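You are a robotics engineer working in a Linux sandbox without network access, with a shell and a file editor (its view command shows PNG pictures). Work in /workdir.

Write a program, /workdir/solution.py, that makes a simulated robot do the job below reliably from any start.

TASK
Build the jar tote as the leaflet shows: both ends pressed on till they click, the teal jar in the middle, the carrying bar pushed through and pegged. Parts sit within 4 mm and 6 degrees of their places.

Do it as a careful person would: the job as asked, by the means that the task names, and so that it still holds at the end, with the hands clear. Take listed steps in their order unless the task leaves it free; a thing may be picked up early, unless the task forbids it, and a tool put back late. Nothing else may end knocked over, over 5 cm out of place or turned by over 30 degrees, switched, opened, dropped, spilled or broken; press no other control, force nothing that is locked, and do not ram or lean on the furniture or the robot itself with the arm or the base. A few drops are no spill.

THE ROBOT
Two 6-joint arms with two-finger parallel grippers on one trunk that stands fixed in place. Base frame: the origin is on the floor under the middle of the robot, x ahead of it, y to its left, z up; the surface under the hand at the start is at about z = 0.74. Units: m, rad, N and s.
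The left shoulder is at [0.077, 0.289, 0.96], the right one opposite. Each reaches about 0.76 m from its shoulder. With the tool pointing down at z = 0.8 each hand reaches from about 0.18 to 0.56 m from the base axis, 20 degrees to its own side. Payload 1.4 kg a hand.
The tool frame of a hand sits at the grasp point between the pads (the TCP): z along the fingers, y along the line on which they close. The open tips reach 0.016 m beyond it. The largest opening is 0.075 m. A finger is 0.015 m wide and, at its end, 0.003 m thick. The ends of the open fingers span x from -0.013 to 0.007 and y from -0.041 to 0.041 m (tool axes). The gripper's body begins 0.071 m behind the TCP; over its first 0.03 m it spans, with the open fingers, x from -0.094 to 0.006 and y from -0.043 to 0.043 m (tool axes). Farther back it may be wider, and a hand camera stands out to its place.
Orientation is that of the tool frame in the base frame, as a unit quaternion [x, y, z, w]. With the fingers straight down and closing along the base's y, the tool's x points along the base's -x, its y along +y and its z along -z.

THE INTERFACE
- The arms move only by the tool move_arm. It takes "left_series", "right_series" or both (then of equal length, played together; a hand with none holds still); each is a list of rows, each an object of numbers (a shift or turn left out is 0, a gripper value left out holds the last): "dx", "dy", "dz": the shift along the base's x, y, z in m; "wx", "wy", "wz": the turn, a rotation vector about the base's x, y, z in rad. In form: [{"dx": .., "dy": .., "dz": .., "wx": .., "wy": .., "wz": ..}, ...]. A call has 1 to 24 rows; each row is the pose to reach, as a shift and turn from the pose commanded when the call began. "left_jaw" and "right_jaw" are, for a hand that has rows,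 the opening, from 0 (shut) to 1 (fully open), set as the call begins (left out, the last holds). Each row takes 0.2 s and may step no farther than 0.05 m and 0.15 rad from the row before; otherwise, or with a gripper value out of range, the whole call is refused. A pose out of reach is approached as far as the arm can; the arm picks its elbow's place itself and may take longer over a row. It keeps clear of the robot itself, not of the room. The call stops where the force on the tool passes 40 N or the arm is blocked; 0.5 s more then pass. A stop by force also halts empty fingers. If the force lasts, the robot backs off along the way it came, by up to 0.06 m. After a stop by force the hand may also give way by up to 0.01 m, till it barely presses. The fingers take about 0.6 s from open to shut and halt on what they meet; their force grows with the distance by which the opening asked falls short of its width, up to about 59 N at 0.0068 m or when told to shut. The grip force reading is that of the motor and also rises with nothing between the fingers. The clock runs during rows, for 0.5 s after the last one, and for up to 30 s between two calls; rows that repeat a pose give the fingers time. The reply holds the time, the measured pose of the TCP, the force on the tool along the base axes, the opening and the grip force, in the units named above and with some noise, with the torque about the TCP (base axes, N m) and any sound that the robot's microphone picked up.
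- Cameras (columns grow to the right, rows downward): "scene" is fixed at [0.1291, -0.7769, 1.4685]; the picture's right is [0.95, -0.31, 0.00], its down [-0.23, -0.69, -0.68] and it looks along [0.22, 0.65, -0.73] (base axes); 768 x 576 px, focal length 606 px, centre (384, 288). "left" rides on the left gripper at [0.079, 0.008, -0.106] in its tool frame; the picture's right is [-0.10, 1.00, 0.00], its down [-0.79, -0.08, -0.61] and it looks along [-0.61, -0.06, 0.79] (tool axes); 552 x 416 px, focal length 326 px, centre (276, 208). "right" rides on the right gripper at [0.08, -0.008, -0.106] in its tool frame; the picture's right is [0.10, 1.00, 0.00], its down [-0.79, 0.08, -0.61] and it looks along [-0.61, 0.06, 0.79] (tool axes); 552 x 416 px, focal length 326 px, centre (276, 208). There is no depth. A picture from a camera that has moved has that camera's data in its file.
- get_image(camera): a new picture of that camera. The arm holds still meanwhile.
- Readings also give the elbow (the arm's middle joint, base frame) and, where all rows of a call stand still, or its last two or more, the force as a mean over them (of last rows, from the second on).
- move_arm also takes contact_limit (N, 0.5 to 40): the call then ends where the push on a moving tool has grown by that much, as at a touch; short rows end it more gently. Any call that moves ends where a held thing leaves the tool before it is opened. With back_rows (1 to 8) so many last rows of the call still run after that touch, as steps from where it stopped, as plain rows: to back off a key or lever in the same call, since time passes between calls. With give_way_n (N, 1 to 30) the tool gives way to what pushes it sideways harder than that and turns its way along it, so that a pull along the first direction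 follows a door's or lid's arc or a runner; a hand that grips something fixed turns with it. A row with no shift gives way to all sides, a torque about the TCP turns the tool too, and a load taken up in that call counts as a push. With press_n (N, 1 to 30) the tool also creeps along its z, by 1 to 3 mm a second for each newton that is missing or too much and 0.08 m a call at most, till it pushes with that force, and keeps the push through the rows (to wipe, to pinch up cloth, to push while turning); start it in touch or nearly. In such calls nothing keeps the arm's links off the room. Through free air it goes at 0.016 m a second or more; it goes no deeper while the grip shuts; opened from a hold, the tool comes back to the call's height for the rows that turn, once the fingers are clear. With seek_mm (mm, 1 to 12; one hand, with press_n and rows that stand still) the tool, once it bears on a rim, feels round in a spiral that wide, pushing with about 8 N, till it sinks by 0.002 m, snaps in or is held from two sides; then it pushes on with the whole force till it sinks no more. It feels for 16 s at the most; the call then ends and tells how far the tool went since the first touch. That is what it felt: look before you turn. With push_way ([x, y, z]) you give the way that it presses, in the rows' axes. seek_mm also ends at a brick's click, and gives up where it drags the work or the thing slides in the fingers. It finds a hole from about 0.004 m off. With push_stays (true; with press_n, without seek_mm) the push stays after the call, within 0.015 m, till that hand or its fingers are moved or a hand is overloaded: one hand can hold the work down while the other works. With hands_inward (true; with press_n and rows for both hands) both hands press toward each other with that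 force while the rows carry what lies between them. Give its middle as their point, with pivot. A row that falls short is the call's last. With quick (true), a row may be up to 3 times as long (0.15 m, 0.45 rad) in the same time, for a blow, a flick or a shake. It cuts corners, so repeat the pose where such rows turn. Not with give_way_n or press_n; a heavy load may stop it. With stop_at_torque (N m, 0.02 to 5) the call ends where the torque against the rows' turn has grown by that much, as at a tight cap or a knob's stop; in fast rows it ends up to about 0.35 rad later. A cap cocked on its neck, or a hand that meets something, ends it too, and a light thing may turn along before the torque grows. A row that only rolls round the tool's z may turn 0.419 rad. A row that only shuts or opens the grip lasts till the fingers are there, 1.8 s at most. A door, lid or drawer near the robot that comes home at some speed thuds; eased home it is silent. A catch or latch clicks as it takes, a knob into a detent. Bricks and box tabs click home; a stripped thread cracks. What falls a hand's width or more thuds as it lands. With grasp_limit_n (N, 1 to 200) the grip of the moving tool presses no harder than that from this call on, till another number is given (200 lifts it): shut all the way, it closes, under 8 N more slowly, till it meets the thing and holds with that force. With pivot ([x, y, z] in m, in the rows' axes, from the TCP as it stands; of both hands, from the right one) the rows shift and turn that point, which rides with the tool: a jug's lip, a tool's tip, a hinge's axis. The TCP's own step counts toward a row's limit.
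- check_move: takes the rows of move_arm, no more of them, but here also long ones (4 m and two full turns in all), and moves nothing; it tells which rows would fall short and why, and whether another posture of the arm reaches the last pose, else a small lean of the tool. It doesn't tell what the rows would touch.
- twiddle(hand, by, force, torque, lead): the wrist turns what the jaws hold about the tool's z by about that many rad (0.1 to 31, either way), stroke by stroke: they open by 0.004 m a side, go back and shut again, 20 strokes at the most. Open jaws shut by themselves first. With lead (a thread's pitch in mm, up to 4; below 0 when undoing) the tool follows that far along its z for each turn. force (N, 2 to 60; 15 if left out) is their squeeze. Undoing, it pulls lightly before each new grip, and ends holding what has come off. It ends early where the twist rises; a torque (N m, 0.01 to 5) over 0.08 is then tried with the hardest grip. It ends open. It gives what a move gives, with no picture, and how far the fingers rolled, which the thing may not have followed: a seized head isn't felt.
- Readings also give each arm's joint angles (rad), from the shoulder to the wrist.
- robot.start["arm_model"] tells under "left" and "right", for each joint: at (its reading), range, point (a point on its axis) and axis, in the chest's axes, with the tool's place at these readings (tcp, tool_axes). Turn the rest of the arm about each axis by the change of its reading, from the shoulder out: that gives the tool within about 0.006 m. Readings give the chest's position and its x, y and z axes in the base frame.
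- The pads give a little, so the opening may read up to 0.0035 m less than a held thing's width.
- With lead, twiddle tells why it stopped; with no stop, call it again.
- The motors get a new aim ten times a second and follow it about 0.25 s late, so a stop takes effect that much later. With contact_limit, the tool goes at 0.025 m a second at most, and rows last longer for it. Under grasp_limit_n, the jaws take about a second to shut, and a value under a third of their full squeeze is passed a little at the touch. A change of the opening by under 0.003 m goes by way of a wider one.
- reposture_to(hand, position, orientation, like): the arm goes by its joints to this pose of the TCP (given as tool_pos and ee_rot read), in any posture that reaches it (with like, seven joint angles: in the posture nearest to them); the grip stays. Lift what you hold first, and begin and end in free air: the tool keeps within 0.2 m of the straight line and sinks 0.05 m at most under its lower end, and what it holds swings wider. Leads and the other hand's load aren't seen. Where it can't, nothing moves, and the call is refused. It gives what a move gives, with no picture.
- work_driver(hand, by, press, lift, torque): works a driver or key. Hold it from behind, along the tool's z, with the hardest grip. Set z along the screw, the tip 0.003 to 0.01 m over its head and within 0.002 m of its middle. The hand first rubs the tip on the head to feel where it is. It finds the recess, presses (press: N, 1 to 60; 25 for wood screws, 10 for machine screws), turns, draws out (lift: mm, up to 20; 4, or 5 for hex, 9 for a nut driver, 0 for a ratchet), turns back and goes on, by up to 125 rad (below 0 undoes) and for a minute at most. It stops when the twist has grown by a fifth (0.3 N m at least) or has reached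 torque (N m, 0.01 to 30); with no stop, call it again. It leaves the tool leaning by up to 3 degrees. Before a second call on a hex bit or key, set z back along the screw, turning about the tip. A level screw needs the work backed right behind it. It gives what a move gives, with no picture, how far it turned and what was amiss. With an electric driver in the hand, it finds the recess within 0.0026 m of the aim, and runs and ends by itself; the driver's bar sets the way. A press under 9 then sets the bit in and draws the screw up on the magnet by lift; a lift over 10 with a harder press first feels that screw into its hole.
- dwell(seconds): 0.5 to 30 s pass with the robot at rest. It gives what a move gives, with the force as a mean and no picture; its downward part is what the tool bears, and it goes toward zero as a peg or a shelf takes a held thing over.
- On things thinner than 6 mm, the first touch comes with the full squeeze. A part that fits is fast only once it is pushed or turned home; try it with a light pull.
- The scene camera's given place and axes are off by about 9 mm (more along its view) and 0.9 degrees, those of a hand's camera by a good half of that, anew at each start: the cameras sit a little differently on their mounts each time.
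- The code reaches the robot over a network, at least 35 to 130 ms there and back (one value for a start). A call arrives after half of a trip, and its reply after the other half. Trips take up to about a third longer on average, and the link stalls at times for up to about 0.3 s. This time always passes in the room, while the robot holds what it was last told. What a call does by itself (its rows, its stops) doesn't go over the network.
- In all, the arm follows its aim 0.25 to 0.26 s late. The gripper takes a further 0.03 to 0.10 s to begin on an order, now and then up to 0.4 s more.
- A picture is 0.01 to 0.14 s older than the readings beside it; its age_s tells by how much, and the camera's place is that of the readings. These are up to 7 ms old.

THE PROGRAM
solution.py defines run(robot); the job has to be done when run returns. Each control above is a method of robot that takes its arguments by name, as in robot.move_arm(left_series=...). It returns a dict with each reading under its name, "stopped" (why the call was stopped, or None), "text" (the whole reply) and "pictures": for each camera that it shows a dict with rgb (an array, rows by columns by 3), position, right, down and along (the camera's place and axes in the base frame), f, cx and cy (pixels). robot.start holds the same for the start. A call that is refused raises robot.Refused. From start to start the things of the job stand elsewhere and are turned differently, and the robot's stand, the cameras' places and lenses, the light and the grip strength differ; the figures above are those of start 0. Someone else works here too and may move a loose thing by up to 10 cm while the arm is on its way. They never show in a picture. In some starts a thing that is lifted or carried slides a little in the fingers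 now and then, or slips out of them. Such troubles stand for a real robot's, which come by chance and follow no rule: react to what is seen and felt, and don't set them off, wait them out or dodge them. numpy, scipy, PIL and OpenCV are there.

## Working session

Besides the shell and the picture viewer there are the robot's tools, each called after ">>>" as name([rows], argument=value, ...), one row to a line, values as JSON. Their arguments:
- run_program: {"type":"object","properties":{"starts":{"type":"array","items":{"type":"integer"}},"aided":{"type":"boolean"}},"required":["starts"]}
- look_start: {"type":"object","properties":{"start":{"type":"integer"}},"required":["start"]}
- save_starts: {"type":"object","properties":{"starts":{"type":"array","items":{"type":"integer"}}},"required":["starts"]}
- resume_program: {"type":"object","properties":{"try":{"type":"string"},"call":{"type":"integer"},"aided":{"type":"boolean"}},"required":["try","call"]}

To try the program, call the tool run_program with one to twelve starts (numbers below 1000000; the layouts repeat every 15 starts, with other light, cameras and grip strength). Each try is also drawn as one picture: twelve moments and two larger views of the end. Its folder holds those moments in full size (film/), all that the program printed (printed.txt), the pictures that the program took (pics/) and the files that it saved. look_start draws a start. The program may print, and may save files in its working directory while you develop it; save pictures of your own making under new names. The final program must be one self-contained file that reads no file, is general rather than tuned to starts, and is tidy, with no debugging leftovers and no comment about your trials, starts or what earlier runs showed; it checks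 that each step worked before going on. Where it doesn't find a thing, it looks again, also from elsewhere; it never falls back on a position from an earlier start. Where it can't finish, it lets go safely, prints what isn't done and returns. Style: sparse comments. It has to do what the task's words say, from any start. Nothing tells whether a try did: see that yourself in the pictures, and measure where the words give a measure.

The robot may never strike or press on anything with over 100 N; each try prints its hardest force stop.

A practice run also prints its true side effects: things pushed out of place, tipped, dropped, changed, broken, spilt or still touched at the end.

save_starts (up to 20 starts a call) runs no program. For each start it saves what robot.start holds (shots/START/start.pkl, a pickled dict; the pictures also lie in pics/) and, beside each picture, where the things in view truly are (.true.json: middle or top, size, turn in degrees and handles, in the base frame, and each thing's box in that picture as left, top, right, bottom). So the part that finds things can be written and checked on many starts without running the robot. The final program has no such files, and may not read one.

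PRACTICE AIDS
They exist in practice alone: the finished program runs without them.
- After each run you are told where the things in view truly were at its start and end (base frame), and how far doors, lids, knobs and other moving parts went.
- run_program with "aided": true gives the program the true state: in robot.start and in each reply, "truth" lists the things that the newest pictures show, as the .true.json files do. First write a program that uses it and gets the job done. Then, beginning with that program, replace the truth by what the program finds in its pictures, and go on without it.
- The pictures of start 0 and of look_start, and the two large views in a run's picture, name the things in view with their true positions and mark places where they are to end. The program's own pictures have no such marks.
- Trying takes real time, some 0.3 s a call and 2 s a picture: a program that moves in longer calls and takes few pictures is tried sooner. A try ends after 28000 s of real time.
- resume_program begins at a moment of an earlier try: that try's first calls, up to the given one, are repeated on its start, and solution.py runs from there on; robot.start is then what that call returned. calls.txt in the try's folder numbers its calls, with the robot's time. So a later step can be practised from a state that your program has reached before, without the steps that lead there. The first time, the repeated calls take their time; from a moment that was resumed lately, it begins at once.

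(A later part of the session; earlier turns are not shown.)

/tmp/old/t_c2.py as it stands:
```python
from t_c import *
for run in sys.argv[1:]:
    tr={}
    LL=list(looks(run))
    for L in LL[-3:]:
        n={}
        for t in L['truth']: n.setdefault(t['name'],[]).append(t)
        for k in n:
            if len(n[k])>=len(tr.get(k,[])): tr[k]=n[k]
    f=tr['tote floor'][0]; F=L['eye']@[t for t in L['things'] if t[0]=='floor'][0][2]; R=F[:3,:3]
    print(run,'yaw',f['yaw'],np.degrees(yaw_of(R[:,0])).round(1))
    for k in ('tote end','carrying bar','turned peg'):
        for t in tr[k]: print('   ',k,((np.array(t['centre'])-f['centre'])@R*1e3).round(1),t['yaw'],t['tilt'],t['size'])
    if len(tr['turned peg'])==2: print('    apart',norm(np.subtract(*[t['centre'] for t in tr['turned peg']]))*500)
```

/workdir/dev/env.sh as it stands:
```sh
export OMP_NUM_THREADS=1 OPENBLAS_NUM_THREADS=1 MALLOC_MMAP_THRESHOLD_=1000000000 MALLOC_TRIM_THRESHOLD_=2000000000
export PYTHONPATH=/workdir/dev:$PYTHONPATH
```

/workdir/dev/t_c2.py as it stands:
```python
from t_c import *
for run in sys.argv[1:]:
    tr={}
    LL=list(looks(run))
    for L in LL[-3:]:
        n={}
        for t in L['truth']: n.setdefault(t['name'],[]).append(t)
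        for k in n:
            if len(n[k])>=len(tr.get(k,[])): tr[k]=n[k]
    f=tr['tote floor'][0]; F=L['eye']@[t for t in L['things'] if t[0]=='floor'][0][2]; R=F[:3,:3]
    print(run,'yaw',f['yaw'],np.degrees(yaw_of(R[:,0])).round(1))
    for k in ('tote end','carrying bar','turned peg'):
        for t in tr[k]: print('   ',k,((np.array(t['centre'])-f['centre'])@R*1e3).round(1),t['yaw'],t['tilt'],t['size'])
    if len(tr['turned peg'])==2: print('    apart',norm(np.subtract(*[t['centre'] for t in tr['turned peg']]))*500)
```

>>> run_program(starts=[223,224,225,226,227,228,229,230,231,232,233,234], aided=true)

```text
start 223: the program ran to its end; ended at 958 s after 488 calls; force stops 0; side effects: none; picture: runs/035_start223/film.png
truly, at the start (base frame, m): tote floor middle [0.414, -0.052, 0.751], turned -96.0 degrees; turned peg middle [0.318, -0.104, 0.766], turned 61.0 degrees; turned peg middle [0.269, -0.244, 0.766], turned -54.0 degrees; side slat middle [0.512, -0.026, 0.754], turned 93.0 degrees; side slat middle [0.594, 0.042, 0.754], turned -80.0 degrees; side slat middle [0.311, 0.169, 0.754], turned 93.0 degrees; side slat middle [0.367, 0.233, 0.754], turned -85.0 degrees; painted jar middle [0.524, -0.309, 0.77], turned 27.0 degrees; painted jar middle [0.32, -0.307, 0.77], turned 12.0 degrees; painted jar middle [0.417, -0.315, 0.77], turned 2.0 degrees; carrying bar middle [0.461, -0.239, 0.748], turned -4.0 degrees; tote end middle [0.48, 0.252, 0.833], turned -96.0 degrees; tote end middle [0.473, 0.182, 0.833], turned -96.0 degrees; peg block middle [0.345, -0.405, 0.754], turned -90.0 degrees; slotted stand middle [0.477, 0.217, 0.758], turned -96.0 degrees; small pink t-shirt middle [0.422, -0.606, 0.766]
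truly, at the end (base frame, m): tote floor middle [0.413, -0.052, 0.751], turned -96.0 degrees; turned peg middle [0.427, 0.078, 0.91], turned 43.0 degrees; turned peg middle [0.401, -0.184, 0.91], turned 116.0 degrees; side slat middle [0.37, -0.047, 0.808], turned 84.0 degrees; side slat middle [0.456, -0.056, 0.808], turned -95.0 degrees; side slat middle [0.456, -0.056, 0.78], turned 84.0 degrees; side slat middle [0.37, -0.048, 0.78], turned -96.0 degrees; painted jar middle [0.419, 0.016, 0.782], turned -164.0 degrees; painted jar middle [0.413, -0.051, 0.782], turned 80.0 degrees; painted jar middle [0.406, -0.119, 0.782], turned -163.0 degrees; carrying bar middle [0.413, -0.053, 0.897], turned -96.0 degrees; tote end middle [0.425, 0.062, 0.838], turned -96.0 degrees; tote end middle [0.402, -0.167, 0.838], turned -96.0 degrees; peg block middle [0.345, -0.405, 0.754], turned -90.0 degrees; slotted stand middle [0.476, 0.215, 0.758], turned -96.0 degrees; small pink t-shirt middle [0.422, -0.606, 0.766]
488 UNDONE [] troubles 0 MB 158

start 224: the program ran to its end; ended at 868 s after 442 calls; force stops 0; side effects: none; picture: runs/035_start224/film.png
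truly, at the start (base frame, m): tote floor middle [0.422, -0.08, 0.751], turned -90.0 degrees; turned peg middle [0.35, -0.337, 0.766], turned 25.0 degrees; turned peg middle [0.399, -0.284, 0.766], turned 71.0 degrees; side slat middle [0.304, -0.05, 0.754], turned 91.0 degrees; side slat middle [0.522, -0.068, 0.754], turned -82.0 degrees; side slat middle [0.302, 0.252, 0.754], turned -94.0 degrees; side slat middle [0.443, 0.25, 0.754], turned 100.0 degrees; painted jar middle [0.544, -0.342, 0.77], turned 20.0 degrees; painted jar middle [0.296, -0.294, 0.77], turned -91.0 degrees; painted jar middle [0.462, -0.36, 0.77], turned -34.0 degrees; carrying bar middle [0.45, -0.245, 0.748], turned 0.0 degrees; tote end middle [0.567, 0.265, 0.833], turned -86.0 degrees; tote end middle [0.572, 0.195, 0.833], turned -86.0 degrees; peg block middle [0.345, -0.405, 0.754], turned -90.0 degrees; leaflet middle [0.714, -0.1, 0.873], turned -89.0 degrees; slotted stand middle [0.57, 0.23, 0.758], turned -86.0 degrees
truly, at the end (base frame, m): tote floor middle [0.421, -0.08, 0.751], turned -90.0 degrees; turned peg middle [0.422, -0.212, 0.91], turned 174.0 degrees; turned peg middle [0.421, 0.051, 0.91], turned 104.0 degrees; side slat middle [0.378, -0.08, 0.78], turned 90.0 degrees; side slat middle [0.463, -0.079, 0.78], turned -90.0 degrees; side slat middle [0.377, -0.079, 0.808], turned 90.0 degrees; side slat middle [0.464, -0.079, 0.808], turned 90.0 degrees; painted jar middle [0.42, -0.012, 0.782], turned 85.0 degrees; painted jar middle [0.421, -0.078, 0.782], turned -80.0 degrees; painted jar middle [0.42, -0.147, 0.782], turned 52.0 degrees; carrying bar middle [0.421, -0.081, 0.897], turned -90.0 degrees; tote end middle [0.421, -0.195, 0.838], turned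 -90.0 degrees; tote end middle [0.421, 0.035, 0.838], turned -90.0 degrees; peg block middle [0.345, -0.405, 0.754], turned -90.0 degrees; small pink t-shirt middle [0.422, -0.606, 0.766]; slotted stand middle [0.569, 0.23, 0.758], turned -86.0 degrees
442 UNDONE [] troubles 0 MB 159

start 225: the program ran to its end; ended at 958 s after 501 calls; force stops 0; side effects: none; picture: runs/035_start225/film.png
truly, at the start (base frame, m): tote floor middle [0.384, -0.024, 0.751], turned -91.0 degrees; turned peg middle [0.24, -0.507, 0.766], turned 113.0 degrees; turned peg middle [0.31, -0.492, 0.766], turned 152.0 degrees; side slat middle [0.481, -0.038, 0.754], turned -93.0 degrees; side slat middle [0.293, 0.004, 0.754], turned -90.0 degrees; side slat middle [0.237, 0.205, 0.754], turned -94.0 degrees; side slat middle [0.396, 0.268, 0.754], turned 96.0 degrees; painted jar middle [0.447, -0.324, 0.77], turned -41.0 degrees; painted jar middle [0.257, -0.313, 0.77], turned 3.0 degrees; painted jar middle [0.33, -0.315, 0.77], turned -101.0 degrees; carrying bar middle [0.402, -0.235, 0.748], turned -5.0 degrees; tote end middle [0.519, 0.258, 0.833], turned -99.0 degrees; tote end middle [0.508, 0.189, 0.833], turned -99.0 degrees; slotted stand middle [0.513, 0.224, 0.758], turned -99.0 degrees; peg block middle [0.295, -0.405, 0.754], turned -90.0 degrees; leaflet middle [0.713, 0.013, 0.873], turned -87.0 degrees
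truly, at the end (base frame, m): tote floor middle [0.383, -0.023, 0.751], turned -91.0 degrees; turned peg middle [0.387, 0.108, 0.91], turned -174.0 degrees; turned peg middle [0.381, -0.154, 0.91], turned -14.0 degrees; side slat middle [0.427, -0.024, 0.808], turned -91.0 degrees; side slat middle [0.34, -0.022, 0.78], turned -91.0 degrees; side slat middle [0.34, -0.023, 0.808], turned -91.0 degrees; painted jar middle [0.386, 0.045, 0.782], turned 106.0 degrees; painted jar middle [0.383, -0.023, 0.782], turned 15.0 degrees; carrying bar middle [0.384, -0.023, 0.897], turned -91.0 degrees; tote end middle [0.381, -0.138, 0.838], turned -91.0 degrees; tote end middle [0.385, 0.092, 0.838], turned -91.0 degrees; peg block middle [0.295, -0.405, 0.754], turned -90.0 degrees; small pink t-shirt middle [0.372, -0.606, 0.766]; slotted stand middle [0.513, 0.224, 0.758], turned -99.0 degrees
261 TROUBLE the right arm was stopped: stopped in row 11 (right hand): the held thing left the tool; t
501 UNDONE [] troubles 1 MB 160

start 226: the program ran to its end; ended at 1081 s after 559 calls; force stops 0; side effects: none; picture: runs/035_start226/film.png
truly, at the start (base frame, m): tote floor middle [0.439, -0.076, 0.751], turned -82.0 degrees; turned peg middle [0.328, -0.275, 0.766], turned 73.0 degrees; turned peg middle [0.282, -0.466, 0.766], turned -100.0 degrees; side slat middle [0.576, -0.059, 0.754], turned -89.0 degrees; side slat middle [0.62, -0.039, 0.754], turned -92.0 degrees; side slat middle [0.294, 0.154, 0.754], turned 87.0 degrees; side slat middle [0.353, 0.271, 0.754], turned 94.0 degrees; painted jar middle [0.592, -0.336, 0.77], turned 25.0 degrees; painted jar middle [0.329, -0.33, 0.77], turned 2.0 degrees; painted jar middle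 [0.484, -0.337, 0.77], turned 36.0 degrees; carrying bar middle [0.463, -0.24, 0.748], turned 1.0 degrees; tote end middle [0.517, 0.255, 0.833], turned -53.0 degrees; tote end middle [0.559, 0.199, 0.833], turned -53.0 degrees; peg block middle [0.345, -0.405, 0.754], turned -90.0 degrees; slotted stand middle [0.538, 0.227, 0.758], turned -53.0 degrees
truly, at the end (base frame, m): tote floor middle [0.438, -0.076, 0.751], turned -82.0 degrees; turned peg middle [0.421, 0.054, 0.91], turned 75.0 degrees; turned peg middle [0.456, -0.205, 0.91], turned -36.0 degrees; side slat middle [0.481, -0.071, 0.808], turned -82.0 degrees; side slat middle [0.395, -0.081, 0.808], turned -82.0 degrees; side slat middle [0.481, -0.069, 0.78], turned 98.0 degrees; side slat middle [0.395, -0.081, 0.78], turned -82.0 degrees; painted jar middle [0.448, -0.145, 0.782], turned 6.0 degrees; painted jar middle [0.438, -0.076, 0.782], turned 34.0 degrees; painted jar middle [0.43, -0.008, 0.782], turned 167.0 degrees; carrying bar middle [0.438, -0.076, 0.897], turned -83.0 degrees; tote end middle [0.454, -0.19, 0.838], turned -82.0 degrees; tote end middle [0.422, 0.038, 0.838], turned -82.0 degrees; peg block middle [0.345, -0.405, 0.754], turned -90.0 degrees; small pink t-shirt middle [0.422, -0.606, 0.766]; slotted stand middle [0.538, 0.227, 0.758], turned -53.0 degrees
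493 TROUBLE the peg does not sit well
559 UNDONE [] troubles 1 MB 161

start 227: the program ran to its end; ended at 899 s after 463 calls; force stops 0; side effects: none; picture: runs/035_start227/film.png
truly, at the start (base frame, m): tote floor middle [0.411, -0.065, 0.751], turned -98.0 degrees; turned peg middle [0.264, -0.322, 0.766], turned 137.0 degrees; turned peg middle [0.299, -0.486, 0.766], turned 41.0 degrees; side slat middle [0.526, -0.049, 0.754], turned -81.0 degrees; side slat middle [0.597, -0.046, 0.754], turned -86.0 degrees; side slat middle [0.279, 0.177, 0.754], turned -92.0 degrees; side slat middle [0.421, 0.22, 0.754], turned -83.0 degrees; painted jar middle [0.506, -0.341, 0.77], turned 32.0 degrees; painted jar middle [0.321, -0.298, 0.77], turned 6.0 degrees; painted jar middle [0.421, -0.304, 0.77], turned -2.0 degrees; carrying bar middle [0.464, -0.24, 0.748], turned 0.0 degrees; tote end middle [0.53, 0.246, 0.833], turned -72.0 degrees; tote end middle [0.552, 0.179, 0.833], turned -72.0 degrees; peg block middle [0.345, -0.405, 0.754], turned -90.0 degrees; small pink t-shirt middle [0.422, -0.606, 0.766]; slotted stand middle [0.541, 0.213, 0.758], turned -72.0 degrees
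truly, at the end (base frame, m): tote floor middle [0.41, -0.065, 0.751], turned -97.0 degrees; turned peg middle [0.426, 0.065, 0.91], turned 109.0 degrees; turned peg middle [0.394, -0.196, 0.91], turned 108.0 degrees; side slat middle [0.452, -0.07, 0.78], turned -97.0 degrees; side slat middle [0.452, -0.071, 0.808], turned -97.0 degrees; side slat middle [0.367, -0.059, 0.78], turned -98.0 degrees; side slat middle [0.367, -0.059, 0.808], turned -97.0 degrees; painted jar middle [0.4, -0.132, 0.782], turned -133.0 degrees; painted jar middle [0.41, -0.064, 0.782], turned -53.0 degrees; painted jar middle [0.419, 0.004, 0.782], turned 96.0 degrees; carrying bar middle [0.41, -0.065, 0.897], turned -97.0 degrees; tote end middle [0.425, 0.049, 0.838], turned -98.0 degrees; tote end middle [0.395, -0.179, 0.838], turned -97.0 degrees; peg block middle [0.345, -0.405, 0.754], turned -90.0 degrees; small pink t-shirt middle [0.422, -0.606, 0.766]; slotted stand middle [0.541, 0.213, 0.758], turned -72.0 degrees
244 TROUBLE the right arm was stopped: stopped in row 11 (right hand): the held thing left the tool; t
463 UNDONE [] troubles 1 MB 159

start 228: the program ran to its end; ended at 961 s after 494 calls; force stops 0; side effects: none; picture: runs/035_start228/film.png
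truly, at the start (base frame, m): tote floor middle [0.454, -0.069, 0.751], turned -87.0 degrees; turned peg middle [0.329, -0.458, 0.766], turned 49.0 degrees; turned peg middle [0.348, -0.393, 0.772], turned 9.0 degrees; side slat middle [0.555, -0.078, 0.754], turned -86.0 degrees; side slat middle [0.599, -0.042, 0.754], turned -87.0 degrees; side slat middle [0.326, 0.135, 0.754], turned 102.0 degrees; side slat middle [0.532, 0.343, 0.754], turned -14.0 degrees; painted jar middle [0.561, -0.305, 0.77], turned 49.0 degrees; painted jar middle [0.331, -0.308, 0.77], turned -32.0 degrees; painted jar middle [0.445, -0.321, 0.77], turned 31.0 degrees; carrying bar middle [0.418, -0.243, 0.748], turned 1.0 degrees; tote end middle [0.555, 0.226, 0.833], turned -107.0 degrees; tote end middle [0.534, 0.16, 0.833], turned -107.0 degrees; slotted stand middle [0.545, 0.193, 0.758], turned -107.0 degrees; peg block middle [0.322, -0.397, 0.754], turned -81.0 degrees; leaflet middle [0.741, -0.157, 0.873], turned -87.0 degrees
truly, at the end (base frame, m): tote floor middle [0.452, -0.068, 0.751], turned -87.0 degrees; turned peg middle [0.446, 0.063, 0.91], turned 174.0 degrees; turned peg middle [0.457, -0.2, 0.91], turned 61.0 degrees; side slat middle [0.408, -0.069, 0.808], turned -87.0 degrees; side slat middle [0.495, -0.065, 0.808], turned -88.0 degrees; side slat middle [0.495, -0.066, 0.78], turned 92.0 degrees; side slat middle [0.409, -0.069, 0.78], turned -88.0 degrees; painted jar middle [0.448, 0.001, 0.782], turned 147.0 degrees; painted jar middle [0.452, -0.067, 0.782], turned 13.0 degrees; painted jar middle [0.454, -0.135, 0.782], turned -123.0 degrees; carrying bar middle [0.451, -0.068, 0.897], turned 92.0 degrees; tote end middle [0.447, 0.047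, 0.838], turned -87.0 degrees; tote end middle [0.457, -0.183, 0.838], turned -87.0 degrees; peg block middle [0.321, -0.396, 0.754], turned -80.0 degrees; small pink t-shirt middle [0.422, -0.606, 0.766]; slotted stand middle [0.543, 0.189, 0.758], turned -107.0 degrees
494 UNDONE [] troubles 0 MB 158

start 229: the program ran to its end; ended at 1022 s after 522 calls; force stops 0; side effects: none; picture: runs/035_start229/film.png
truly, at the start (base frame, m): tote floor middle [0.384, 0.016, 0.751], turned -128.0 degrees; turned peg middle [0.266, -0.309, 0.766], turned 137.0 degrees; turned peg middle [0.273, -0.195, 0.766], turned 57.0 degrees; side slat middle [0.551, 0.039, 0.754], turned -83.0 degrees; side slat middle [0.596, 0.052, 0.754], turned -90.0 degrees; side slat middle [0.301, 0.316, 0.754], turned -82.0 degrees; side slat middle [0.417, 0.303, 0.754], turned -93.0 degrees; painted jar middle [0.51, -0.255, 0.77], turned -29.0 degrees; painted jar middle [0.327, -0.214, 0.77], turned -10.0 degrees; painted jar middle [0.406, -0.233, 0.77], turned -2.0 degrees; carrying bar middle [0.45, -0.146, 0.748], turned -1.0 degrees; tote end middle [0.521, 0.389, 0.833], turned -92.0 degrees; tote end middle [0.519, 0.319, 0.833], turned -92.0 degrees; peg block middle [0.345, -0.305, 0.754], turned -90.0 degrees; slotted stand middle [0.52, 0.354, 0.758], turned -92.0 degrees
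truly, at the end (base frame, m): tote floor middle [0.383, 0.016, 0.751], turned -128.0 degrees; turned peg middle [0.463, 0.119, 0.91], turned -102.0 degrees; turned peg middle [0.301, -0.088, 0.91], turned 110.0 degrees; side slat middle [0.35, 0.044, 0.808], turned -128.0 degrees; side slat middle [0.417, -0.011, 0.808], turned -128.0 degrees; side slat middle [0.349, 0.043, 0.78], turned 52.0 degrees; side slat middle [0.417, -0.011, 0.78], turned -128.0 degrees; painted jar middle [0.341, -0.038, 0.782], turned 68.0 degrees; painted jar middle [0.384, 0.015, 0.782], turned 136.0 degrees; painted jar middle [0.425, 0.07, 0.782], turned 87.0 degrees; carrying bar middle [0.382, 0.016, 0.897], turned -128.0 degrees; tote end middle [0.454, 0.107, 0.838], turned -128.0 degrees; tote end middle [0.312, -0.074, 0.838], turned -128.0 degrees; small pink t-shirt middle [0.422, -0.506, 0.766]; peg block middle [0.345, -0.305, 0.754], turned -90.0 degrees; slotted stand middle [0.52, 0.354, 0.758], turned -92.0 degrees
216 TROUBLE the right arm was stopped: stopped in row 9 (right hand): the held thing left the tool; th
390 TROUBLE the bar is not where it was
522 UNDONE [] troubles 2 MB 218

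start 230: the program ran to its end; ended at 911 s after 476 calls; force stops 0; side effects: none; picture: runs/035_start230/film.png
truly, at the start (base frame, m): tote floor middle [0.443, 0.0, 0.751], turned 85.0 degrees; turned peg middle [0.26, -0.102, 0.766], turned -31.0 degrees; turned peg middle [0.326, -0.102, 0.766], turned -88.0 degrees; side slat middle [0.547, -0.019, 0.754], turned -91.0 degrees; side slat middle [0.593, 0.04, 0.754], turned -86.0 degrees; side slat middle [0.32, 0.291, 0.754], turned -90.0 degrees; side slat middle [0.354, 0.331, 0.754], turned 92.0 degrees; painted jar middle [0.517, -0.261, 0.77], turned 152.0 degrees; painted jar middle [0.317, -0.278, 0.77], turned 114.0 degrees; painted jar middle [0.43, -0.247, 0.77], turned -84.0 degrees; carrying bar middle [0.477, -0.174, 0.748], turned -2.0 degrees; tote end middle [0.503, 0.318, 0.833], turned -102.0 degrees; tote end middle [0.488, 0.25, 0.833], turned -102.0 degrees; slotted stand middle [0.496, 0.284, 0.758], turned -102.0 degrees; peg block middle [0.345, -0.355, 0.754], turned -90.0 degrees; leaflet middle [0.743, 0.004, 0.873], turned -92.0 degrees
truly, at the end (base frame, m): tote floor middle [0.443, 0.0, 0.751], turned 85.0 degrees; turned peg middle [0.453, 0.129, 0.91], turned 1.0 degrees; side slat middle [0.486, -0.004, 0.808], turned -95.0 degrees; side slat middle [0.4, 0.004, 0.78], turned 85.0 degrees; side slat middle [0.485, -0.004, 0.78], turned -95.0 degrees; carrying bar middle [0.442, -0.002, 0.897], turned -95.0 degrees; tote end middle [0.433, -0.115, 0.838], turned 85.0 degrees; tote end middle [0.453, 0.114, 0.838], turned -95.0 degrees; peg block middle [0.345, -0.355, 0.754], turned -90.0 degrees; slotted stand middle [0.496, 0.284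, 0.758], turned -102.0 degrees; small pink t-shirt middle [0.422, -0.556, 0.766]
370 TROUBLE the peg is not where it was
476 UNDONE [] troubles 1 MB 155

start 231: the program ran to its end; ended at 834 s after 443 calls; force stops 0; side effects: none; picture: runs/035_start231/film.png
truly, at the start (base frame, m): tote floor middle [0.411, -0.039, 0.751], turned -88.0 degrees; turned peg middle [0.303, -0.434, 0.772], turned -88.0 degrees; turned peg middle [0.276, -0.116, 0.766], turned -175.0 degrees; side slat middle [0.515, -0.064, 0.754], turned -88.0 degrees; side slat middle [0.585, -0.037, 0.754], turned -94.0 degrees; side slat middle [0.292, 0.061, 0.754], turned -82.0 degrees; side slat middle [0.431, 0.275, 0.754], turned 103.0 degrees; painted jar middle [0.524, -0.344, 0.77], turned 28.0 degrees; painted jar middle [0.297, -0.328, 0.77], turned 0.0 degrees; painted jar middle [0.388, -0.311, 0.77], turned 3.0 degrees; carrying bar middle [0.436, -0.241, 0.748], turned 1.0 degrees; tote end middle [0.579, 0.259, 0.833], turned -102.0 degrees; tote end middle [0.564, 0.19, 0.833], turned -102.0 degrees; slotted stand middle [0.572, 0.225, 0.758], turned -102.0 degrees; peg block middle [0.321, -0.41, 0.754], turned -103.0 degrees; leaflet middle [0.734, -0.134, 0.873], turned -85.0 degrees
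truly, at the end (base frame, m): turned peg middle [0.413, -0.169, 0.91], turned -44.0 degrees; turned peg middle [0.407, 0.094, 0.91], turned -171.0 degrees; side slat middle [0.453, -0.037, 0.78], turned -88.0 degrees; side slat middle [0.453, -0.037, 0.808], turned -88.0 degrees; side slat middle [0.367, -0.039, 0.808], turned -88.0 degrees; painted jar middle [0.407, 0.029, 0.782], turned 146.0 degrees; painted jar middle [0.409, -0.038, 0.782], turned -85.0 degrees; painted jar middle [0.412, -0.105, 0.782], turned -163.0 degrees; carrying bar middle [0.41, -0.038, 0.897], turned -89.0 degrees; tote end middle [0.406, 0.076, 0.838], turned -89.0 degrees; tote end middle [0.413, -0.154, 0.838], turned -88.0 degrees; peg block middle [0.321, -0.41, 0.754], turned -104.0 degrees; small pink t-shirt middle [0.422, -0.606, 0.766]; slotted stand middle [0.572, 0.225, 0.758], turned -102.0 degrees
443 UNDONE [] troubles 0 MB 159

start 232: the program ran to its end; ended at 1037 s after 525 calls; force stops 0; side effects: none; picture: runs/035_start232/film.png
truly, at the start (base frame, m): tote floor middle [0.368, 0.015, 0.751], turned -88.0 degrees; turned peg middle [0.39, -0.306, 0.766], turned 72.0 degrees; turned peg middle [0.213, -0.256, 0.766], turned 147.0 degrees; side slat middle [0.591, -0.016, 0.754], turned -82.0 degrees; side slat middle [0.527, 0.064, 0.754], turned -83.0 degrees; side slat middle [0.246, 0.156, 0.754], turned -94.0 degrees; side slat middle [0.305, 0.392, 0.754], turned 98.0 degrees; painted jar middle [0.535, -0.219, 0.77], turned 97.0 degrees; painted jar middle [0.28, -0.214, 0.77], turned -10.0 degrees; painted jar middle [0.444, -0.239, 0.77], turned -130.0 degrees; carrying bar middle [0.398, -0.147, 0.748], turned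 0.0 degrees; tote end middle [0.427, 0.333, 0.833], turned -79.0 degrees; tote end middle [0.441, 0.264, 0.833], turned -79.0 degrees; slotted stand middle [0.434, 0.299, 0.758], turned -79.0 degrees; peg block middle [0.295, -0.305, 0.754], turned -90.0 degrees; leaflet middle [0.729, 0.033, 0.873], turned -90.0 degrees
truly, at the end (base frame, m): tote floor middle [0.369, 0.07, 0.751], turned -87.0 degrees; turned peg middle [0.376, -0.062, 0.91], turned 134.0 degrees; turned peg middle [0.363, 0.2, 0.91], turned -170.0 degrees; side slat middle [0.411, 0.072, 0.808], turned -87.0 degrees; side slat middle [0.326, 0.068, 0.78], turned -87.0 degrees; side slat middle [0.412, 0.072, 0.78], turned -87.0 degrees; side slat middle [0.326, 0.068, 0.808], turned -87.0 degrees; painted jar middle [0.366, 0.138, 0.782], turned -96.0 degrees; painted jar middle [0.369, 0.07, 0.782], turned -28.0 degrees; painted jar middle [0.371, 0.002, 0.782], turned 46.0 degrees; carrying bar middle [0.369, 0.069, 0.897], turned -87.0 degrees; tote end middle [0.364, 0.185, 0.838], turned 93.0 degrees; tote end middle [0.374, -0.045, 0.838], turned -88.0 degrees; small pink t-shirt middle [0.372, -0.506, 0.766]; slotted stand middle [0.434, 0.299, 0.758], turned -79.0 degrees; peg block middle [0.295, -0.305, 0.754], turned -90.0 degrees
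301 TROUBLE the right arm was stopped: stopped in row 13 (right hand): the held thing left the tool; t
362 TROUBLE the floor is not where it was
525 UNDONE [] troubles 2 MB 218

start 233: the program ran to its end; ended at 952 s after 503 calls; force stops 0; side effects: none; picture: runs/035_start233/film.png
truly, at the start (base frame, m): tote floor middle [0.434, -0.069, 0.751], turned -87.0 degrees; turned peg middle [0.262, -0.386, 0.766], turned 23.0 degrees; turned peg middle [0.313, -0.175, 0.766], turned 57.0 degrees; side slat middle [0.542, -0.076, 0.754], turned 90.0 degrees; side slat middle [0.605, -0.067, 0.754], turned -87.0 degrees; side slat middle [0.276, 0.215, 0.754], turned -89.0 degrees; side slat middle [0.5, 0.33, 0.754], turned -177.0 degrees; painted jar middle [0.508, -0.329, 0.77], turned 102.0 degrees; painted jar middle [0.285, -0.311, 0.77], turned -35.0 degrees; painted jar middle [0.37, -0.313, 0.77], turned -27.0 degrees; carrying bar middle [0.45, -0.245, 0.748], turned 0.0 degrees; tote end middle [0.531, 0.201, 0.833], turned -106.0 degrees; tote end middle [0.512, 0.134, 0.833], turned -106.0 degrees; slotted stand middle [0.521, 0.168, 0.758], turned -106.0 degrees; peg block middle [0.345, -0.405, 0.754], turned -90.0 degrees
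truly, at the end (base frame, m): tote floor middle [0.434, -0.069, 0.751], turned -87.0 degrees; turned peg middle [0.438, -0.201, 0.91], turned -164.0 degrees; turned peg middle [0.429, 0.062, 0.91], turned 58.0 degrees; side slat middle [0.477, -0.067, 0.808], turned 93.0 degrees; side slat middle [0.39, -0.07, 0.808], turned -87.0 degrees; side slat middle [0.477, -0.067, 0.78], turned -87.0 degrees; side slat middle [0.391, -0.071, 0.78], turned 93.0 degrees; painted jar middle [0.437, -0.137, 0.782], turned -47.0 degrees; painted jar middle [0.435, -0.069, 0.782], turned -2.0 degrees; painted jar middle [0.432, -0.001, 0.782], turned 139.0 degrees; carrying bar middle [0.434, -0.069, 0.897], turned -88.0 degrees; tote end middle [0.429, 0.046, 0.838], turned -88.0 degrees; tote end middle [0.439, -0.184, 0.838], turned -87.0 degrees; peg block middle [0.345, -0.405, 0.754], turned -90.0 degrees; small pink t-shirt middle [0.422, -0.606, 0.766]; slotted stand middle [0.52, 0.164, 0.758], turned -106.0 degrees
219 TROUBLE the jar is not where it was
503 UNDONE [] troubles 1 MB 158

start 234: the program ran to its end; ended at 877 s after 457 calls; force stops 0; side effects: none; picture: runs/035_start234/film.png
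truly, at the start (base frame, m): tote floor middle [0.425, -0.077, 0.751], turned -125.0 degrees; turned peg middle [0.326, -0.49, 0.766], turned 66.0 degrees; turned peg middle [0.485, -0.491, 0.766], turned -12.0 degrees; side slat middle [0.514, 0.097, 0.754], turned 3.0 degrees; side slat middle [0.595, -0.083, 0.754], turned -80.0 degrees; side slat middle [0.404, 0.278, 0.754], turned 83.0 degrees; side slat middle [0.324, 0.222, 0.754], turned -94.0 degrees; painted jar middle [0.562, -0.339, 0.77], turned 12.0 degrees; painted jar middle [0.333, -0.335, 0.77], turned 10.0 degrees; painted jar middle [0.453, -0.31, 0.77], turned 18.0 degrees; carrying bar middle [0.454, -0.244, 0.748], turned -1.0 degrees; tote end middle [0.535, 0.275, 0.833], turned -69.0 degrees; tote end middle [0.56, 0.209, 0.833], turned -69.0 degrees; peg block middle [0.345, -0.405, 0.754], turned -90.0 degrees; slotted stand middle [0.547, 0.242, 0.758], turned -69.0 degrees; small pink t-shirt middle [0.422, -0.606, 0.766]
truly, at the end (base frame, m): tote floor middle [0.425, -0.077, 0.751], turned -125.0 degrees; turned peg middle [0.349, -0.187, 0.91], turned 177.0 degrees; turned peg middle [0.498, 0.03, 0.91], turned 142.0 degrees; side slat middle [0.46, -0.102, 0.808], turned 55.0 degrees; side slat middle [0.46, -0.101, 0.78], turned -125.0 degrees; side slat middle [0.389, -0.052, 0.808], turned -125.0 degrees; side slat middle [0.39, -0.052, 0.78], turned -125.0 degrees; painted jar middle [0.385, -0.132, 0.782], turned -178.0 degrees; painted jar middle [0.425, -0.076, 0.782], turned 45.0 degrees; painted jar middle [0.463, -0.02, 0.782], turned 90.0 degrees; carrying bar middle [0.424, -0.079, 0.897], turned 55.0 degrees; tote end middle [0.359, -0.171, 0.838], turned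 -125.0 degrees; tote end middle [0.49, 0.018, 0.838], turned -125.0 degrees; peg block middle [0.345, -0.405, 0.754], turned -90.0 degrees; small pink t-shirt middle [0.422, -0.606, 0.766]; slotted stand middle [0.547, 0.243, 0.758], turned -69.0 degrees
288 TROUBLE the bar is not where it was
457 UNDONE [] troubles 1 MB 223
```

```bash
cd /workdir/dev; . ./env.sh; python t_c2.py $(cd ../runs; ls -d 035*) 2>&1 | cut -c1-330; awk -F'[][ ]' '$2>=345 && $2<=385' ../runs/035_start232/live.txt | cut -c1-200 | grep -v near | head -70
```

```text
035_start223 yaw -96.0 -95.7
    tote end [-114.6    0.6   87.1] -96.0 0 [0.016, 0.11, 0.171]
    tote end [115.6   0.5  86.9] -96.0 0 [0.016, 0.11, 0.171]
    carrying bar [  1.1   0.1 146. ] -96.0 0 [0.294, 0.016, 0.016]
    turned peg [-130.6    1.   159.1] 43.0 0 [0.014, 0.014, 0.053]
    turned peg [132.6   1.2 158.9] 116.0 0 [0.014, 0.014, 0.053]
    apart 131.6434578701122
035_start224 yaw -90.0 -90.3
    tote end [115.    0.6  87. ] -90.0 0 [0.016, 0.11, 0.171]
    tote end [-115.    -0.8   87. ] -90.0 0 [0.016, 0.11, 0.171]
    carrying bar [  1.   -0.1 146. ] -90.0 0 [0.294, 0.016, 0.016]
    turned peg [132.    1.6 159. ] 174.0 0 [0.014, 0.014, 0.053]
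    turned peg [-131.   -1.  159.] 104.0 0 [0.014, 0.014, 0.053]
    apart 131.50095056690657
035_start225 yaw -91.0 88.9
    tote end [-115.1   -0.2   86.9] -91.0 0 [0.016, 0.11, 0.171]
    tote end [115.    0.2  87.1] -91.0 0 [0.016, 0.11, 0.171]
    carrying bar [ -0.1  -1.  146. ] -91.0 0 [0.294, 0.016, 0.016]
    turned peg [131.   -1.4 159.1] -174.0 0 [0.014, 0.014, 0.053]
    turned peg [-131.1   -0.5  158.9] -14.0 0 [0.014, 0.014, 0.053]
    apart 131.03434664239754
035_start226 yaw -82.0 -82.6
    tote end [115.2   1.1  86.9] -82.0 0 [0.016, 0.11, 0.171]
    tote end [-115.    -1.1   87.1] -82.0 0 [0.016, 0.11, 0.171]
    carrying bar [  0.2  -0.  146. ] -83.0 0 [0.294, 0.016, 0.016]
    turned peg [-130.9   -0.   159.2] 75.0 0 [0.014, 0.014, 0.053]
    turned peg [130.4   1.1 158.8] -36.0 0 [0.014, 0.014, 0.053]
    apart 130.6770829181613
035_start227 yaw -97.0 -97.4
    tote end [-114.9    0.1   87.1] -98.0 0 [0.016, 0.11, 0.171]
    tote end [115.   -0.2  86.9] -97.0 0 [0.016, 0.11, 0.171]
    carrying bar [  0.1  -0.1 146. ] -97.0 0 [0.294, 0.016, 0.016]
    turned peg [-130.9   -1.   159.1] 109.0 0 [0.014, 0.014, 0.053]
    turned peg [132.1   1.  158.9] 108.0 0 [0.014, 0.014, 0.053]
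    apart 131.4771843324917
035_start228 yaw -87.0 -87.2
    tote end [-115.2    0.6   86.9] -87.0 0 [0.016, 0.11, 0.171]
    tote end [115.   -0.8  87.1] -87.0 0 [0.016, 0.11, 0.171]
    carrying bar [ -0.2  -1.1 146. ] 92.0 0 [0.294, 0.016, 0.016]
    turned peg [-131.3    0.3  158.8] 174.0 0 [0.014, 0.014, 0.053]
    turned peg [131.9  -1.7 159.2] 61.0 0 [0.014, 0.014, 0.053]
    apart 131.61496875355783
035_start229 yaw -128.0 51.5
    tote end [115.4   1.1  87. ] -128.0 0 [0.016, 0.11, 0.171]
    tote end [-114.6   -0.5   87. ] -128.0 0 [0.016, 0.11, 0.171]
    carrying bar [ -0.6   0.8 146. ] -128.0 0 [0.294, 0.016, 0.016]
    turned peg [130.4   1.6 159. ] -102.0 0 [0.014, 0.014, 0.053]
    turned peg [-132.5   -0.6  159. ] 110.0 0 [0.014, 0.014, 0.053]
    apart 131.42773679859212
035_start230 yaw 85.0 -94.7
    tote end [115.4  -0.6  87. ] 85.0 0 [0.016, 0.11, 0.171]
    tote end [-114.5    0.7   87. ] -95.0 0 [0.016, 0.11, 0.171]
    carrying bar [  2.   -0.8 146. ] -95.0 0 [0.294, 0.016, 0.016]
    turned peg [-129.4   -0.5  159. ] 1.0 0 [0.014, 0.014, 0.053]
    turned peg [134.4   0.  159. ] -102.0 0 [0.014, 0.014, 0.053]
    apart 131.9185354679167
035_start231 yaw -88.0 -88.5
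    tote end [-115.    -0.8   87.1] -89.0 0 [0.016, 0.11, 0.171]
    tote end [115.1   0.   86.9] -88.0 0 [0.016, 0.11, 0.171]
    carrying bar [ -0.9   0.2 146. ] -89.0 0 [0.294, 0.016, 0.016]
    turned peg [130.2  -0.3 158.9] -44.0 0 [0.014, 0.014, 0.053]
    turned peg [-132.9    0.7  159.1] -171.0 0 [0.014, 0.014, 0.053]
    apart 131.5342160808358
035_start232 yaw -87.0 -87.7
    tote end [-115.1   -0.4   87. ] 93.0 0 [0.016, 0.11, 0.171]
    tote end [115.1   0.4  87. ] -88.0 0 [0.016, 0.11, 0.171]
    carrying bar [  1.  -0. 146.] -87.0 0 [0.294, 0.016, 0.016]
    turned peg [132.2   1.8 159. ] 134.0 0 [0.014, 0.014, 0.053]
    turned peg [-130.1   -0.8  159. ] -170.0 0 [0.014, 0.014, 0.053]
    apart 131.1611604096274
035_start233 yaw -87.0 -87.5
    tote end [-115.1    0.    87. ] -88.0 0 [0.016, 0.11, 0.171]
    tote end [115.1  -0.1  87. ] -87.0 0 [0.016, 0.11, 0.171]
    carrying bar [ -0.   -0.1 146. ] -88.0 0 [0.294, 0.016, 0.016]
    turned peg [132.   -1.9 159. ] -164.0 0 [0.014, 0.014, 0.053]
    turned peg [-131.1    0.7  159. ] 58.0 0 [0.014, 0.014, 0.053]
    apart 131.5769736694077
035_start234 yaw -125.0 -124.7
    tote end [114.9  -0.9  87. ] -125.0 0 [0.016, 0.11, 0.171]
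    tote end [-115.1   -0.6   87. ] -125.0 0 [0.016, 0.11, 0.171]
    carrying bar [  2.2   0.3 146. ] 55.0 0 [0.294, 0.016, 0.016]
    turned peg [133.7  -0.  159. ] 177.0 0 [0.014, 0.014, 0.053]
    turned peg [-129.5   -0.9  159. ] 142.0 0 [0.014, 0.014, 0.053]
    apart 131.61496875355783
[347 t666 c69] look right flo?* end?* end?* bar+*1.02/0.7/148
[347 t666 c69]    seen [[-1.9, -0.9, 0.1]] tilt [-0.   0.  -0.1] sd 0.91 [np.float64(-0.2), np.float64(0.5)] F [ 2.5 -1.3 -0.5]
[348 t668 c69]    in [[-3.8, -0.5, -0.8]] tilt [-0.3  0.3  0.1] sd 0.98 [np.float64(-0.2), np.float64(0.5)] F [ 1.6 -2.8  0.3]
[349 t668 c69] look right flo?* end?* end?* bar+*1.03/0.6/148
[349 t668 c69]    seen [[-3.6, -1.6, -0.6]] tilt [-0.4  0.3  0.1] sd 1.58 [np.float64(-0.2), np.float64(0.5)] F [ 1.6 -2.8  0.3]
[350 t672 c69]    in [[-10.1, -4.9, -2.7]] tilt [-0.7  1.5 -0.8] sd 1.55 [np.float64(-0.2), np.float64(0.5)] F [-1.9 -3.6  0.9]
[351 t672 c69] look right flo?* end?* end?* bar+*0.99/0.6/148
[351 t672 c69]    seen [[-9.7, -6.2, -2.9]] tilt [-0.7  1.5 -0.7] sd 1.89 [np.float64(-0.2), np.float64(0.5)] F [-1.9 -3.6  0.9]
[354 t678 c69] look right flo?* end?* end?* bar+*1.00/0.7/147
[355 t678 c69] look right flo?* end?* end?* bar+*1.00/0.6/147
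[355 t678 c70] watch 92 [1.05 1.13 1.16 1.2 ]
[358 t686 c71] look left flo-*0.38/0.2/552 end-*0.08/0.0/134 end?* bar+*0.97/0.9/130
[358 t686 c71]    view [[-0.3, -1.8, 0.4]] tilt [-0.3 -0.  -0.2] sd 2.52 [np.float64(-0.2), np.float64(0.5)] F [-1.8  1.1 -0.8]
[358 t686 c72] watch 91 [1.02 1.04 1.04 1.04]
[360 t690 c73]    wide bar 0.90 120 -> 0.96 122 [ 2.3 -1.   3.3  0.9 -1.2 -0.7]
[360 t690 c73] look left flo-*0.39/0.3/388 end?*0.06/0.1/79 end?* bar+*0.96/0.8/122
[360 t690 c73]    view [[-3.8, -0.3, 2.2]] tilt [-0.6 -1.6  0.5] sd 2.64 [np.float64(-0.2), np.float64(0.5)] F [-1.8  1.1 -0.8]
[360 t690 c73] watch 97 [1.47 1.67 1.72 1.73]
[362 t696 c74] look left flo?*0.14/0.0/80 end-*0.07/0.4/199 end?* bar+*1.01/0.7/109
[362 t696 c74]    view [[-4.4, -0.8, 2.3]] tilt [-0.4 -0.8  0.3] sd 2.53 [np.float64(-0.2), np.float64(0.5)] F [-1.8  1.1 -0.8]
[362 t696 c74] TROUBLE the floor is not where it was
[362 t696 c74] == checkpoint 21
[362 t696 c74] lost floor [0.37 0.01 0.75]
[367 t710 c75] holes 4 [-0.37 -0.    0.93]
[367 t710 c77] regrasp inf 1.522 150
[372 t729 c78] look right flo+0.86/0.6/609 bar+*0.98/0.6/148
[376 t736 c78] look right flo+0.84/0.5/609 bar+*1.03/0.8/201
[376 t736 c78] == checkpoint 22
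[376 t736 c78] holes 4 [0.   0.01 1.  ]
[376 t736 c79] plan bar's first end 2.008 left [60.  0.  2.] [ 0.26  0.   -0.97] tip 0
[381 t753 c79] look left flo+0.66/0.4/297 bar+*1.03/0.8/158
[381 t753 c79] confirm [-3.17  0.5   0.73]
[383 t755 c79] look left flo+0.68/0.3/294 bar+*1.01/0.8/189
[383 t755 c79] confirm [-1.32  0.12 -0.21]
[384 t758 c79] at grasp [ 0.2  0.2  0.6  0.3  0.4 -0. ]
[385 t760 c79] width 0.015
```

```bash
cd /workdir/dev; . ./env.sh; awk -F'[][ ]' '$2>=462 && $2<=560' ../runs/035_start226/live.txt | cut -c1-180 | grep -v "near\|watch\|holes" | head -110
```

```text
[464 t907 c96] look right flo+0.78/0.4/642 bar+*0.91/0.7/106 peg+*0.87/0.5/32
[464 t907 c96]    hover [[2.8, -0.4, -0.8]] tilt [-0.1 -1.1  0.1] sd 0.43  F [ 0.3 -1.  -0.4]
[466 t909 c96] look right flo+0.78/0.5/640 bar+*0.91/0.7/103 peg+*0.82/0.5/32
[466 t909 c96]    high [[1.8, 2.1, -1.7]] tilt [ 0.3 -0.3 -0.1] sd 0.32  F [ 3.4 -0.5  1.6]
[470 t914 c96] look right flo+0.79/0.5/637 bar+*0.94/0.7/106 peg+*0.78/0.5/31
[470 t914 c96]    seen [[1.5, 1.5, -1.3]] tilt [ 0.  -0.4 -0. ] sd 0.30  F [0.3 1.3 0.9]
[473 t918 c97]    wide peg 0.65 32 -> 0.88 33 [ 0.7  2.3  0.7 -2.7  0.8 -0.2]
[473 t918 c97] look right flo+0.78/0.5/638 bar+*0.93/0.7/104 peg+*0.88/0.6/33
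[473 t918 c97]    seen [[-1.5, -0.1, 0.6]] tilt [-0.9  2.3 -0.2] sd 0.70  F [2.7 0.  0.9]
[476 t921 c97] look right flo+0.78/0.5/653 bar+*0.92/0.7/107 peg+*0.95/0.6/31
[476 t921 c97]    seen [[-0.0, -0.1, -0.3]] tilt [-0.4 -0.  -0.5] sd 0.53  F [-0.4  0.4  0.9]
[478 t929 c97]    in [[-0.4, -0.5, 0.6]] tilt [-0.   0.5 -0.2] sd 0.55  F [-3.4  0.1 -0.6]
[479 t929 c97] look right flo+0.78/0.5/655 bar+*0.91/0.7/105 peg+*0.99/0.6/30
[479 t929 c97]    seen [[-0.6, 0.0, 0.0]] tilt [-0.3  0.4 -0.4] sd 0.47  F [-3.4  0.1 -0.6]
[480 t932 c97]    in [[-0.5, -1.6, 3.4]] tilt [-0.4 -0.1 -0.2] sd 0.50  F [ 0.8 -0.3  2.9]
[481 t932 c98] look right flo+0.81/0.5/664 bar+*0.92/0.7/103 peg+*0.99/0.6/31
[481 t932 c98]    seen [[-1.3, -0.6, 2.9]] tilt [-0.5 -0.3 -0.3] sd 0.43  F [ 0.8 -0.3  2.9]
[482 t934 c98]    in [[1.7, -2.0, 11.4]] tilt [-0.6 -1.6 -0.7] sd 0.45  F [ 2.3 -1.2  6. ]
[483 t934 c98] look right flo+0.81/0.5/668 bar+*0.96/0.7/104 peg+*0.95/0.5/32
[483 t934 c98]    seen [[-1.1, -0.6, 11.9]] tilt [-0.6 -1.7 -1.2] sd 0.40  F [ 2.3 -1.2  6. ]
[487 t940 c98] look right flo+0.81/0.5/622 bar+*0.92/0.7/120 peg+*0.97/0.9/31
[490 t949 c99]    wide peg 0.51 60 -> 0.99 65 [ 5.   0.3  1.6 -2.8  1.7  5.2]
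[490 t949 c99] look right flo+*0.84/0.6/602 peg+*0.99/0.7/65
[493 t957 c101] look left flo+*0.78/0.6/909 peg+*0.87/0.9/38
[493 t957 c101] left [-0.4 -1.1  6.   1.   7.5 -0. ] 0 True
[493 t957 c101] TROUBLE the peg does not sit well
[493 t957 c101] == checkpoint 25
[493 t957 c101] plan peg 3.931 right [ 0.  0. 45.] [-0.34  0.   -0.94] tip 0
[498 t973 c101] look right flo+0.80/0.6/699 peg+*0.89/0.8/39
[498 t973 c101] confirm [-2.23  2.67 -1.52]
[500 t975 c101] look right flo+0.81/0.6/679 peg+*0.84/0.7/44
[500 t975 c101] confirm [-1.05  1.42 -0.63]
[501 t978 c101] at grasp [-0.1  0.2  0.9 -0.   0.1 -0.1]
[502 t980 c101] width 0.0128
[504 t984 c101] look right peg+*0.70/0.4/33
[504 t984 c101] hold [ 0.1 -0.  -1.4 -0.1 -1.  -0. ]
[504 t984 c101] == checkpoint 26
[506 t986 c101] look right flo+0.78/0.5/559 bar+*0.95/0.6/90 peg+*0.81/0.4/34
[506 t986 c101]    hover [[1.6, 1.7, -1.3]] tilt [-0.1 -0.1  0.1] sd 0.55  F [ 2.5 -0.1  1.6]
[508 t988 c102] look right flo+0.77/0.5/556 bar+*0.91/0.7/87 peg+*0.78/0.4/33
[508 t988 c102]    high [[1.1, 2.5, -4.6]] tilt [ 0.3 -0.1  0.1] sd 0.42  F [-4.7 -0.3 -0.5]
[510 t989 c102] look right flo+0.77/0.5/542 bar+*0.92/0.6/89 peg+*0.82/0.4/34
[510 t989 c102]    seen [[0.3, 0.8, 0.9]] tilt [ 0.   0.  -0.1] sd 0.41  F [-1.3 -0.1  0.5]
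[517 t998 c102] look right flo+0.77/0.5/548 bar+*0.92/0.6/90 peg+*0.82/0.5/35
[517 t998 c102]    seen [[2.2, 1.2, -1.0]] tilt [-0.1 -0.1  0.1] sd 0.40  F [ 0.2 -0.2  0.3]
[520 t1002 c102] look right flo+0.79/0.5/561 bar+*0.90/0.6/88 peg+*0.82/0.4/35
[520 t1002 c102]    seen [[0.2, 0.6, -0.8]] tilt [ 0.1  0.  -0.3] sd 0.39  F [0.5 0.2 1.6]
[522 t1009 c102]    in [[0.2, -0.5, 1.6]] tilt [-0.2 -0.1  0.1] sd 0.54  F [-3.  -0.6 -0.7]
[523 t1009 c103] look right flo+0.76/0.5/551 bar+*0.93/0.6/91 peg+*0.81/0.4/35
[523 t1009 c103]    seen [[2.2, 0.4, 1.6]] tilt [-0.3 -0.1  0. ] sd 1.55  F [-3.  -0.6 -0.7]
[524 t1012 c103]    in [[1.7, -0.7, 7.8]] tilt [-0.5 -0.9  0.3] sd 1.59  F [ 2.2 -1.1  5.9]
[525 t1012 c103] look right flo+0.79/0.6/578 bar+*0.92/0.6/91 peg+*0.78/0.4/34
[525 t1012 c103]    seen [[2.8, 0.2, 7.2]] tilt [-0.5 -1.1  0.2] sd 2.15  F [ 2.2 -1.1  5.9]
[527 t1015 c103] look right flo+0.78/0.5/551 bar+*0.91/0.6/88 peg+*0.79/0.4/34
[528 t1015 c103] look right flo+0.79/0.5/547 bar+*0.88/0.6/89 peg+*0.79/0.4/34
[531 t1023 c104]    wide bar 0.76 178 -> 0.90 168 [1.5 4.3 0.5 0.1 0.1 0.1]
[531 t1023 c104] look left flo+0.71/0.5/641 bar+*0.90/0.5/168 peg+*0.93/0.8/47
[531 t1023 c104]    view [[-2.3, -0.0, 1.0]] tilt [-0.4  0.5  0.3] sd 0.73  F [-1.6 -0.5 -1.5]
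[531 t1023 c104]    high [[-2.3, -0.0, 1.0]] tilt [-0.4  0.5  0.3] sd 0.73  F [-1.6 -0.5 -1.5]
[533 t1025 c104] look left flo+0.72/0.5/648 bar+*0.90/0.5/165 peg+*0.84/0.8/40
[533 t1025 c104]    seen [[1.3, 0.9, -0.5]] tilt [-0.2  0.5  0.4] sd 0.71  F [ 0.1 -0.9  1.8]
[536 t1028 c104] look left flo+0.72/0.5/651 bar+*0.92/0.5/164 peg+*0.92/0.8/40
[536 t1028 c104]    seen [[-0.3, 0.4, 0.2]] tilt [-0.3 -0.1 -0.1] sd 0.73  F [0.6 0.7 1.4]
[538 t1036 c104]    in [[-1.3, -0.3, -0.1]] tilt [-0.   0.2 -0.1] sd 0.80  F [-0.6 -1.2  0.3]
[539 t1036 c105] look left flo+0.72/0.5/647 bar+*0.91/0.6/162 peg+*0.87/0.8/27
[539 t1036 c105]    seen [[-0.9, -0.3, 0.1]] tilt [-0.5  0.3 -0.1] sd 0.81  F [-0.6 -1.2  0.3]
[540 t1039 c105]    in [[-0.0, -0.2, 1.1]] tilt [-0.   0.1  0.1] sd 0.85  F [-0.3  0.8  1.2]
[541 t1039 c105] look left flo+0.72/0.5/648 bar+*0.91/0.5/163 peg+*0.92/0.8/25
[541 t1039 c105]    seen [[-1.0, 0.1, 1.1]] tilt [-1.2  0.1 -0. ] sd 0.85  F [-0.3  0.8  1.2]
[542 t1042 c105]    in [[-0.4, -0.6, 0.9]] tilt [-0.1 -0.2  0. ] sd 0.92  F [ 0.3 -0.9  2.5]
[543 t1042 c105] look left flo+0.72/0.5/645 bar+*0.93/0.5/161 peg?*
[543 t1042 c105]    seen [[-0.0, -0.8, 1.0]] tilt [-0.3 -0.2  0.1] sd 0.95  F [ 0.3 -0.9  2.5]
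[547 t1048 c106] look right flo+0.77/0.5/479 bar+*0.95/0.7/100 peg+*0.88/0.8/40
[548 t1048 c106] look left flo+0.74/0.5/648 bar+*0.91/0.5/159 peg+*0.83/0.8/35
[548 t1048 c106] left [ 0.3 -1.2 -0.4 -2.9  0.5 -0. ] 0 True
[548 t1048 c106] == checkpoint 27
[557 t1074 c109] final [-1.  -0.1  0.   0.5 -0.  -0. ] [-0.2 -0.1  0.   1.   0.  -0.1] [ 0.2  0.4 -1.  -1.9  0.1 -0.4] [ 0.3  0.1 -0.1 -0.   0.1 -0.1] [ 0.4  0.1  0.1 -0.1  0.2  0.
[559 t1081 c109] UNDONE [] troubles 1 MB 161
```

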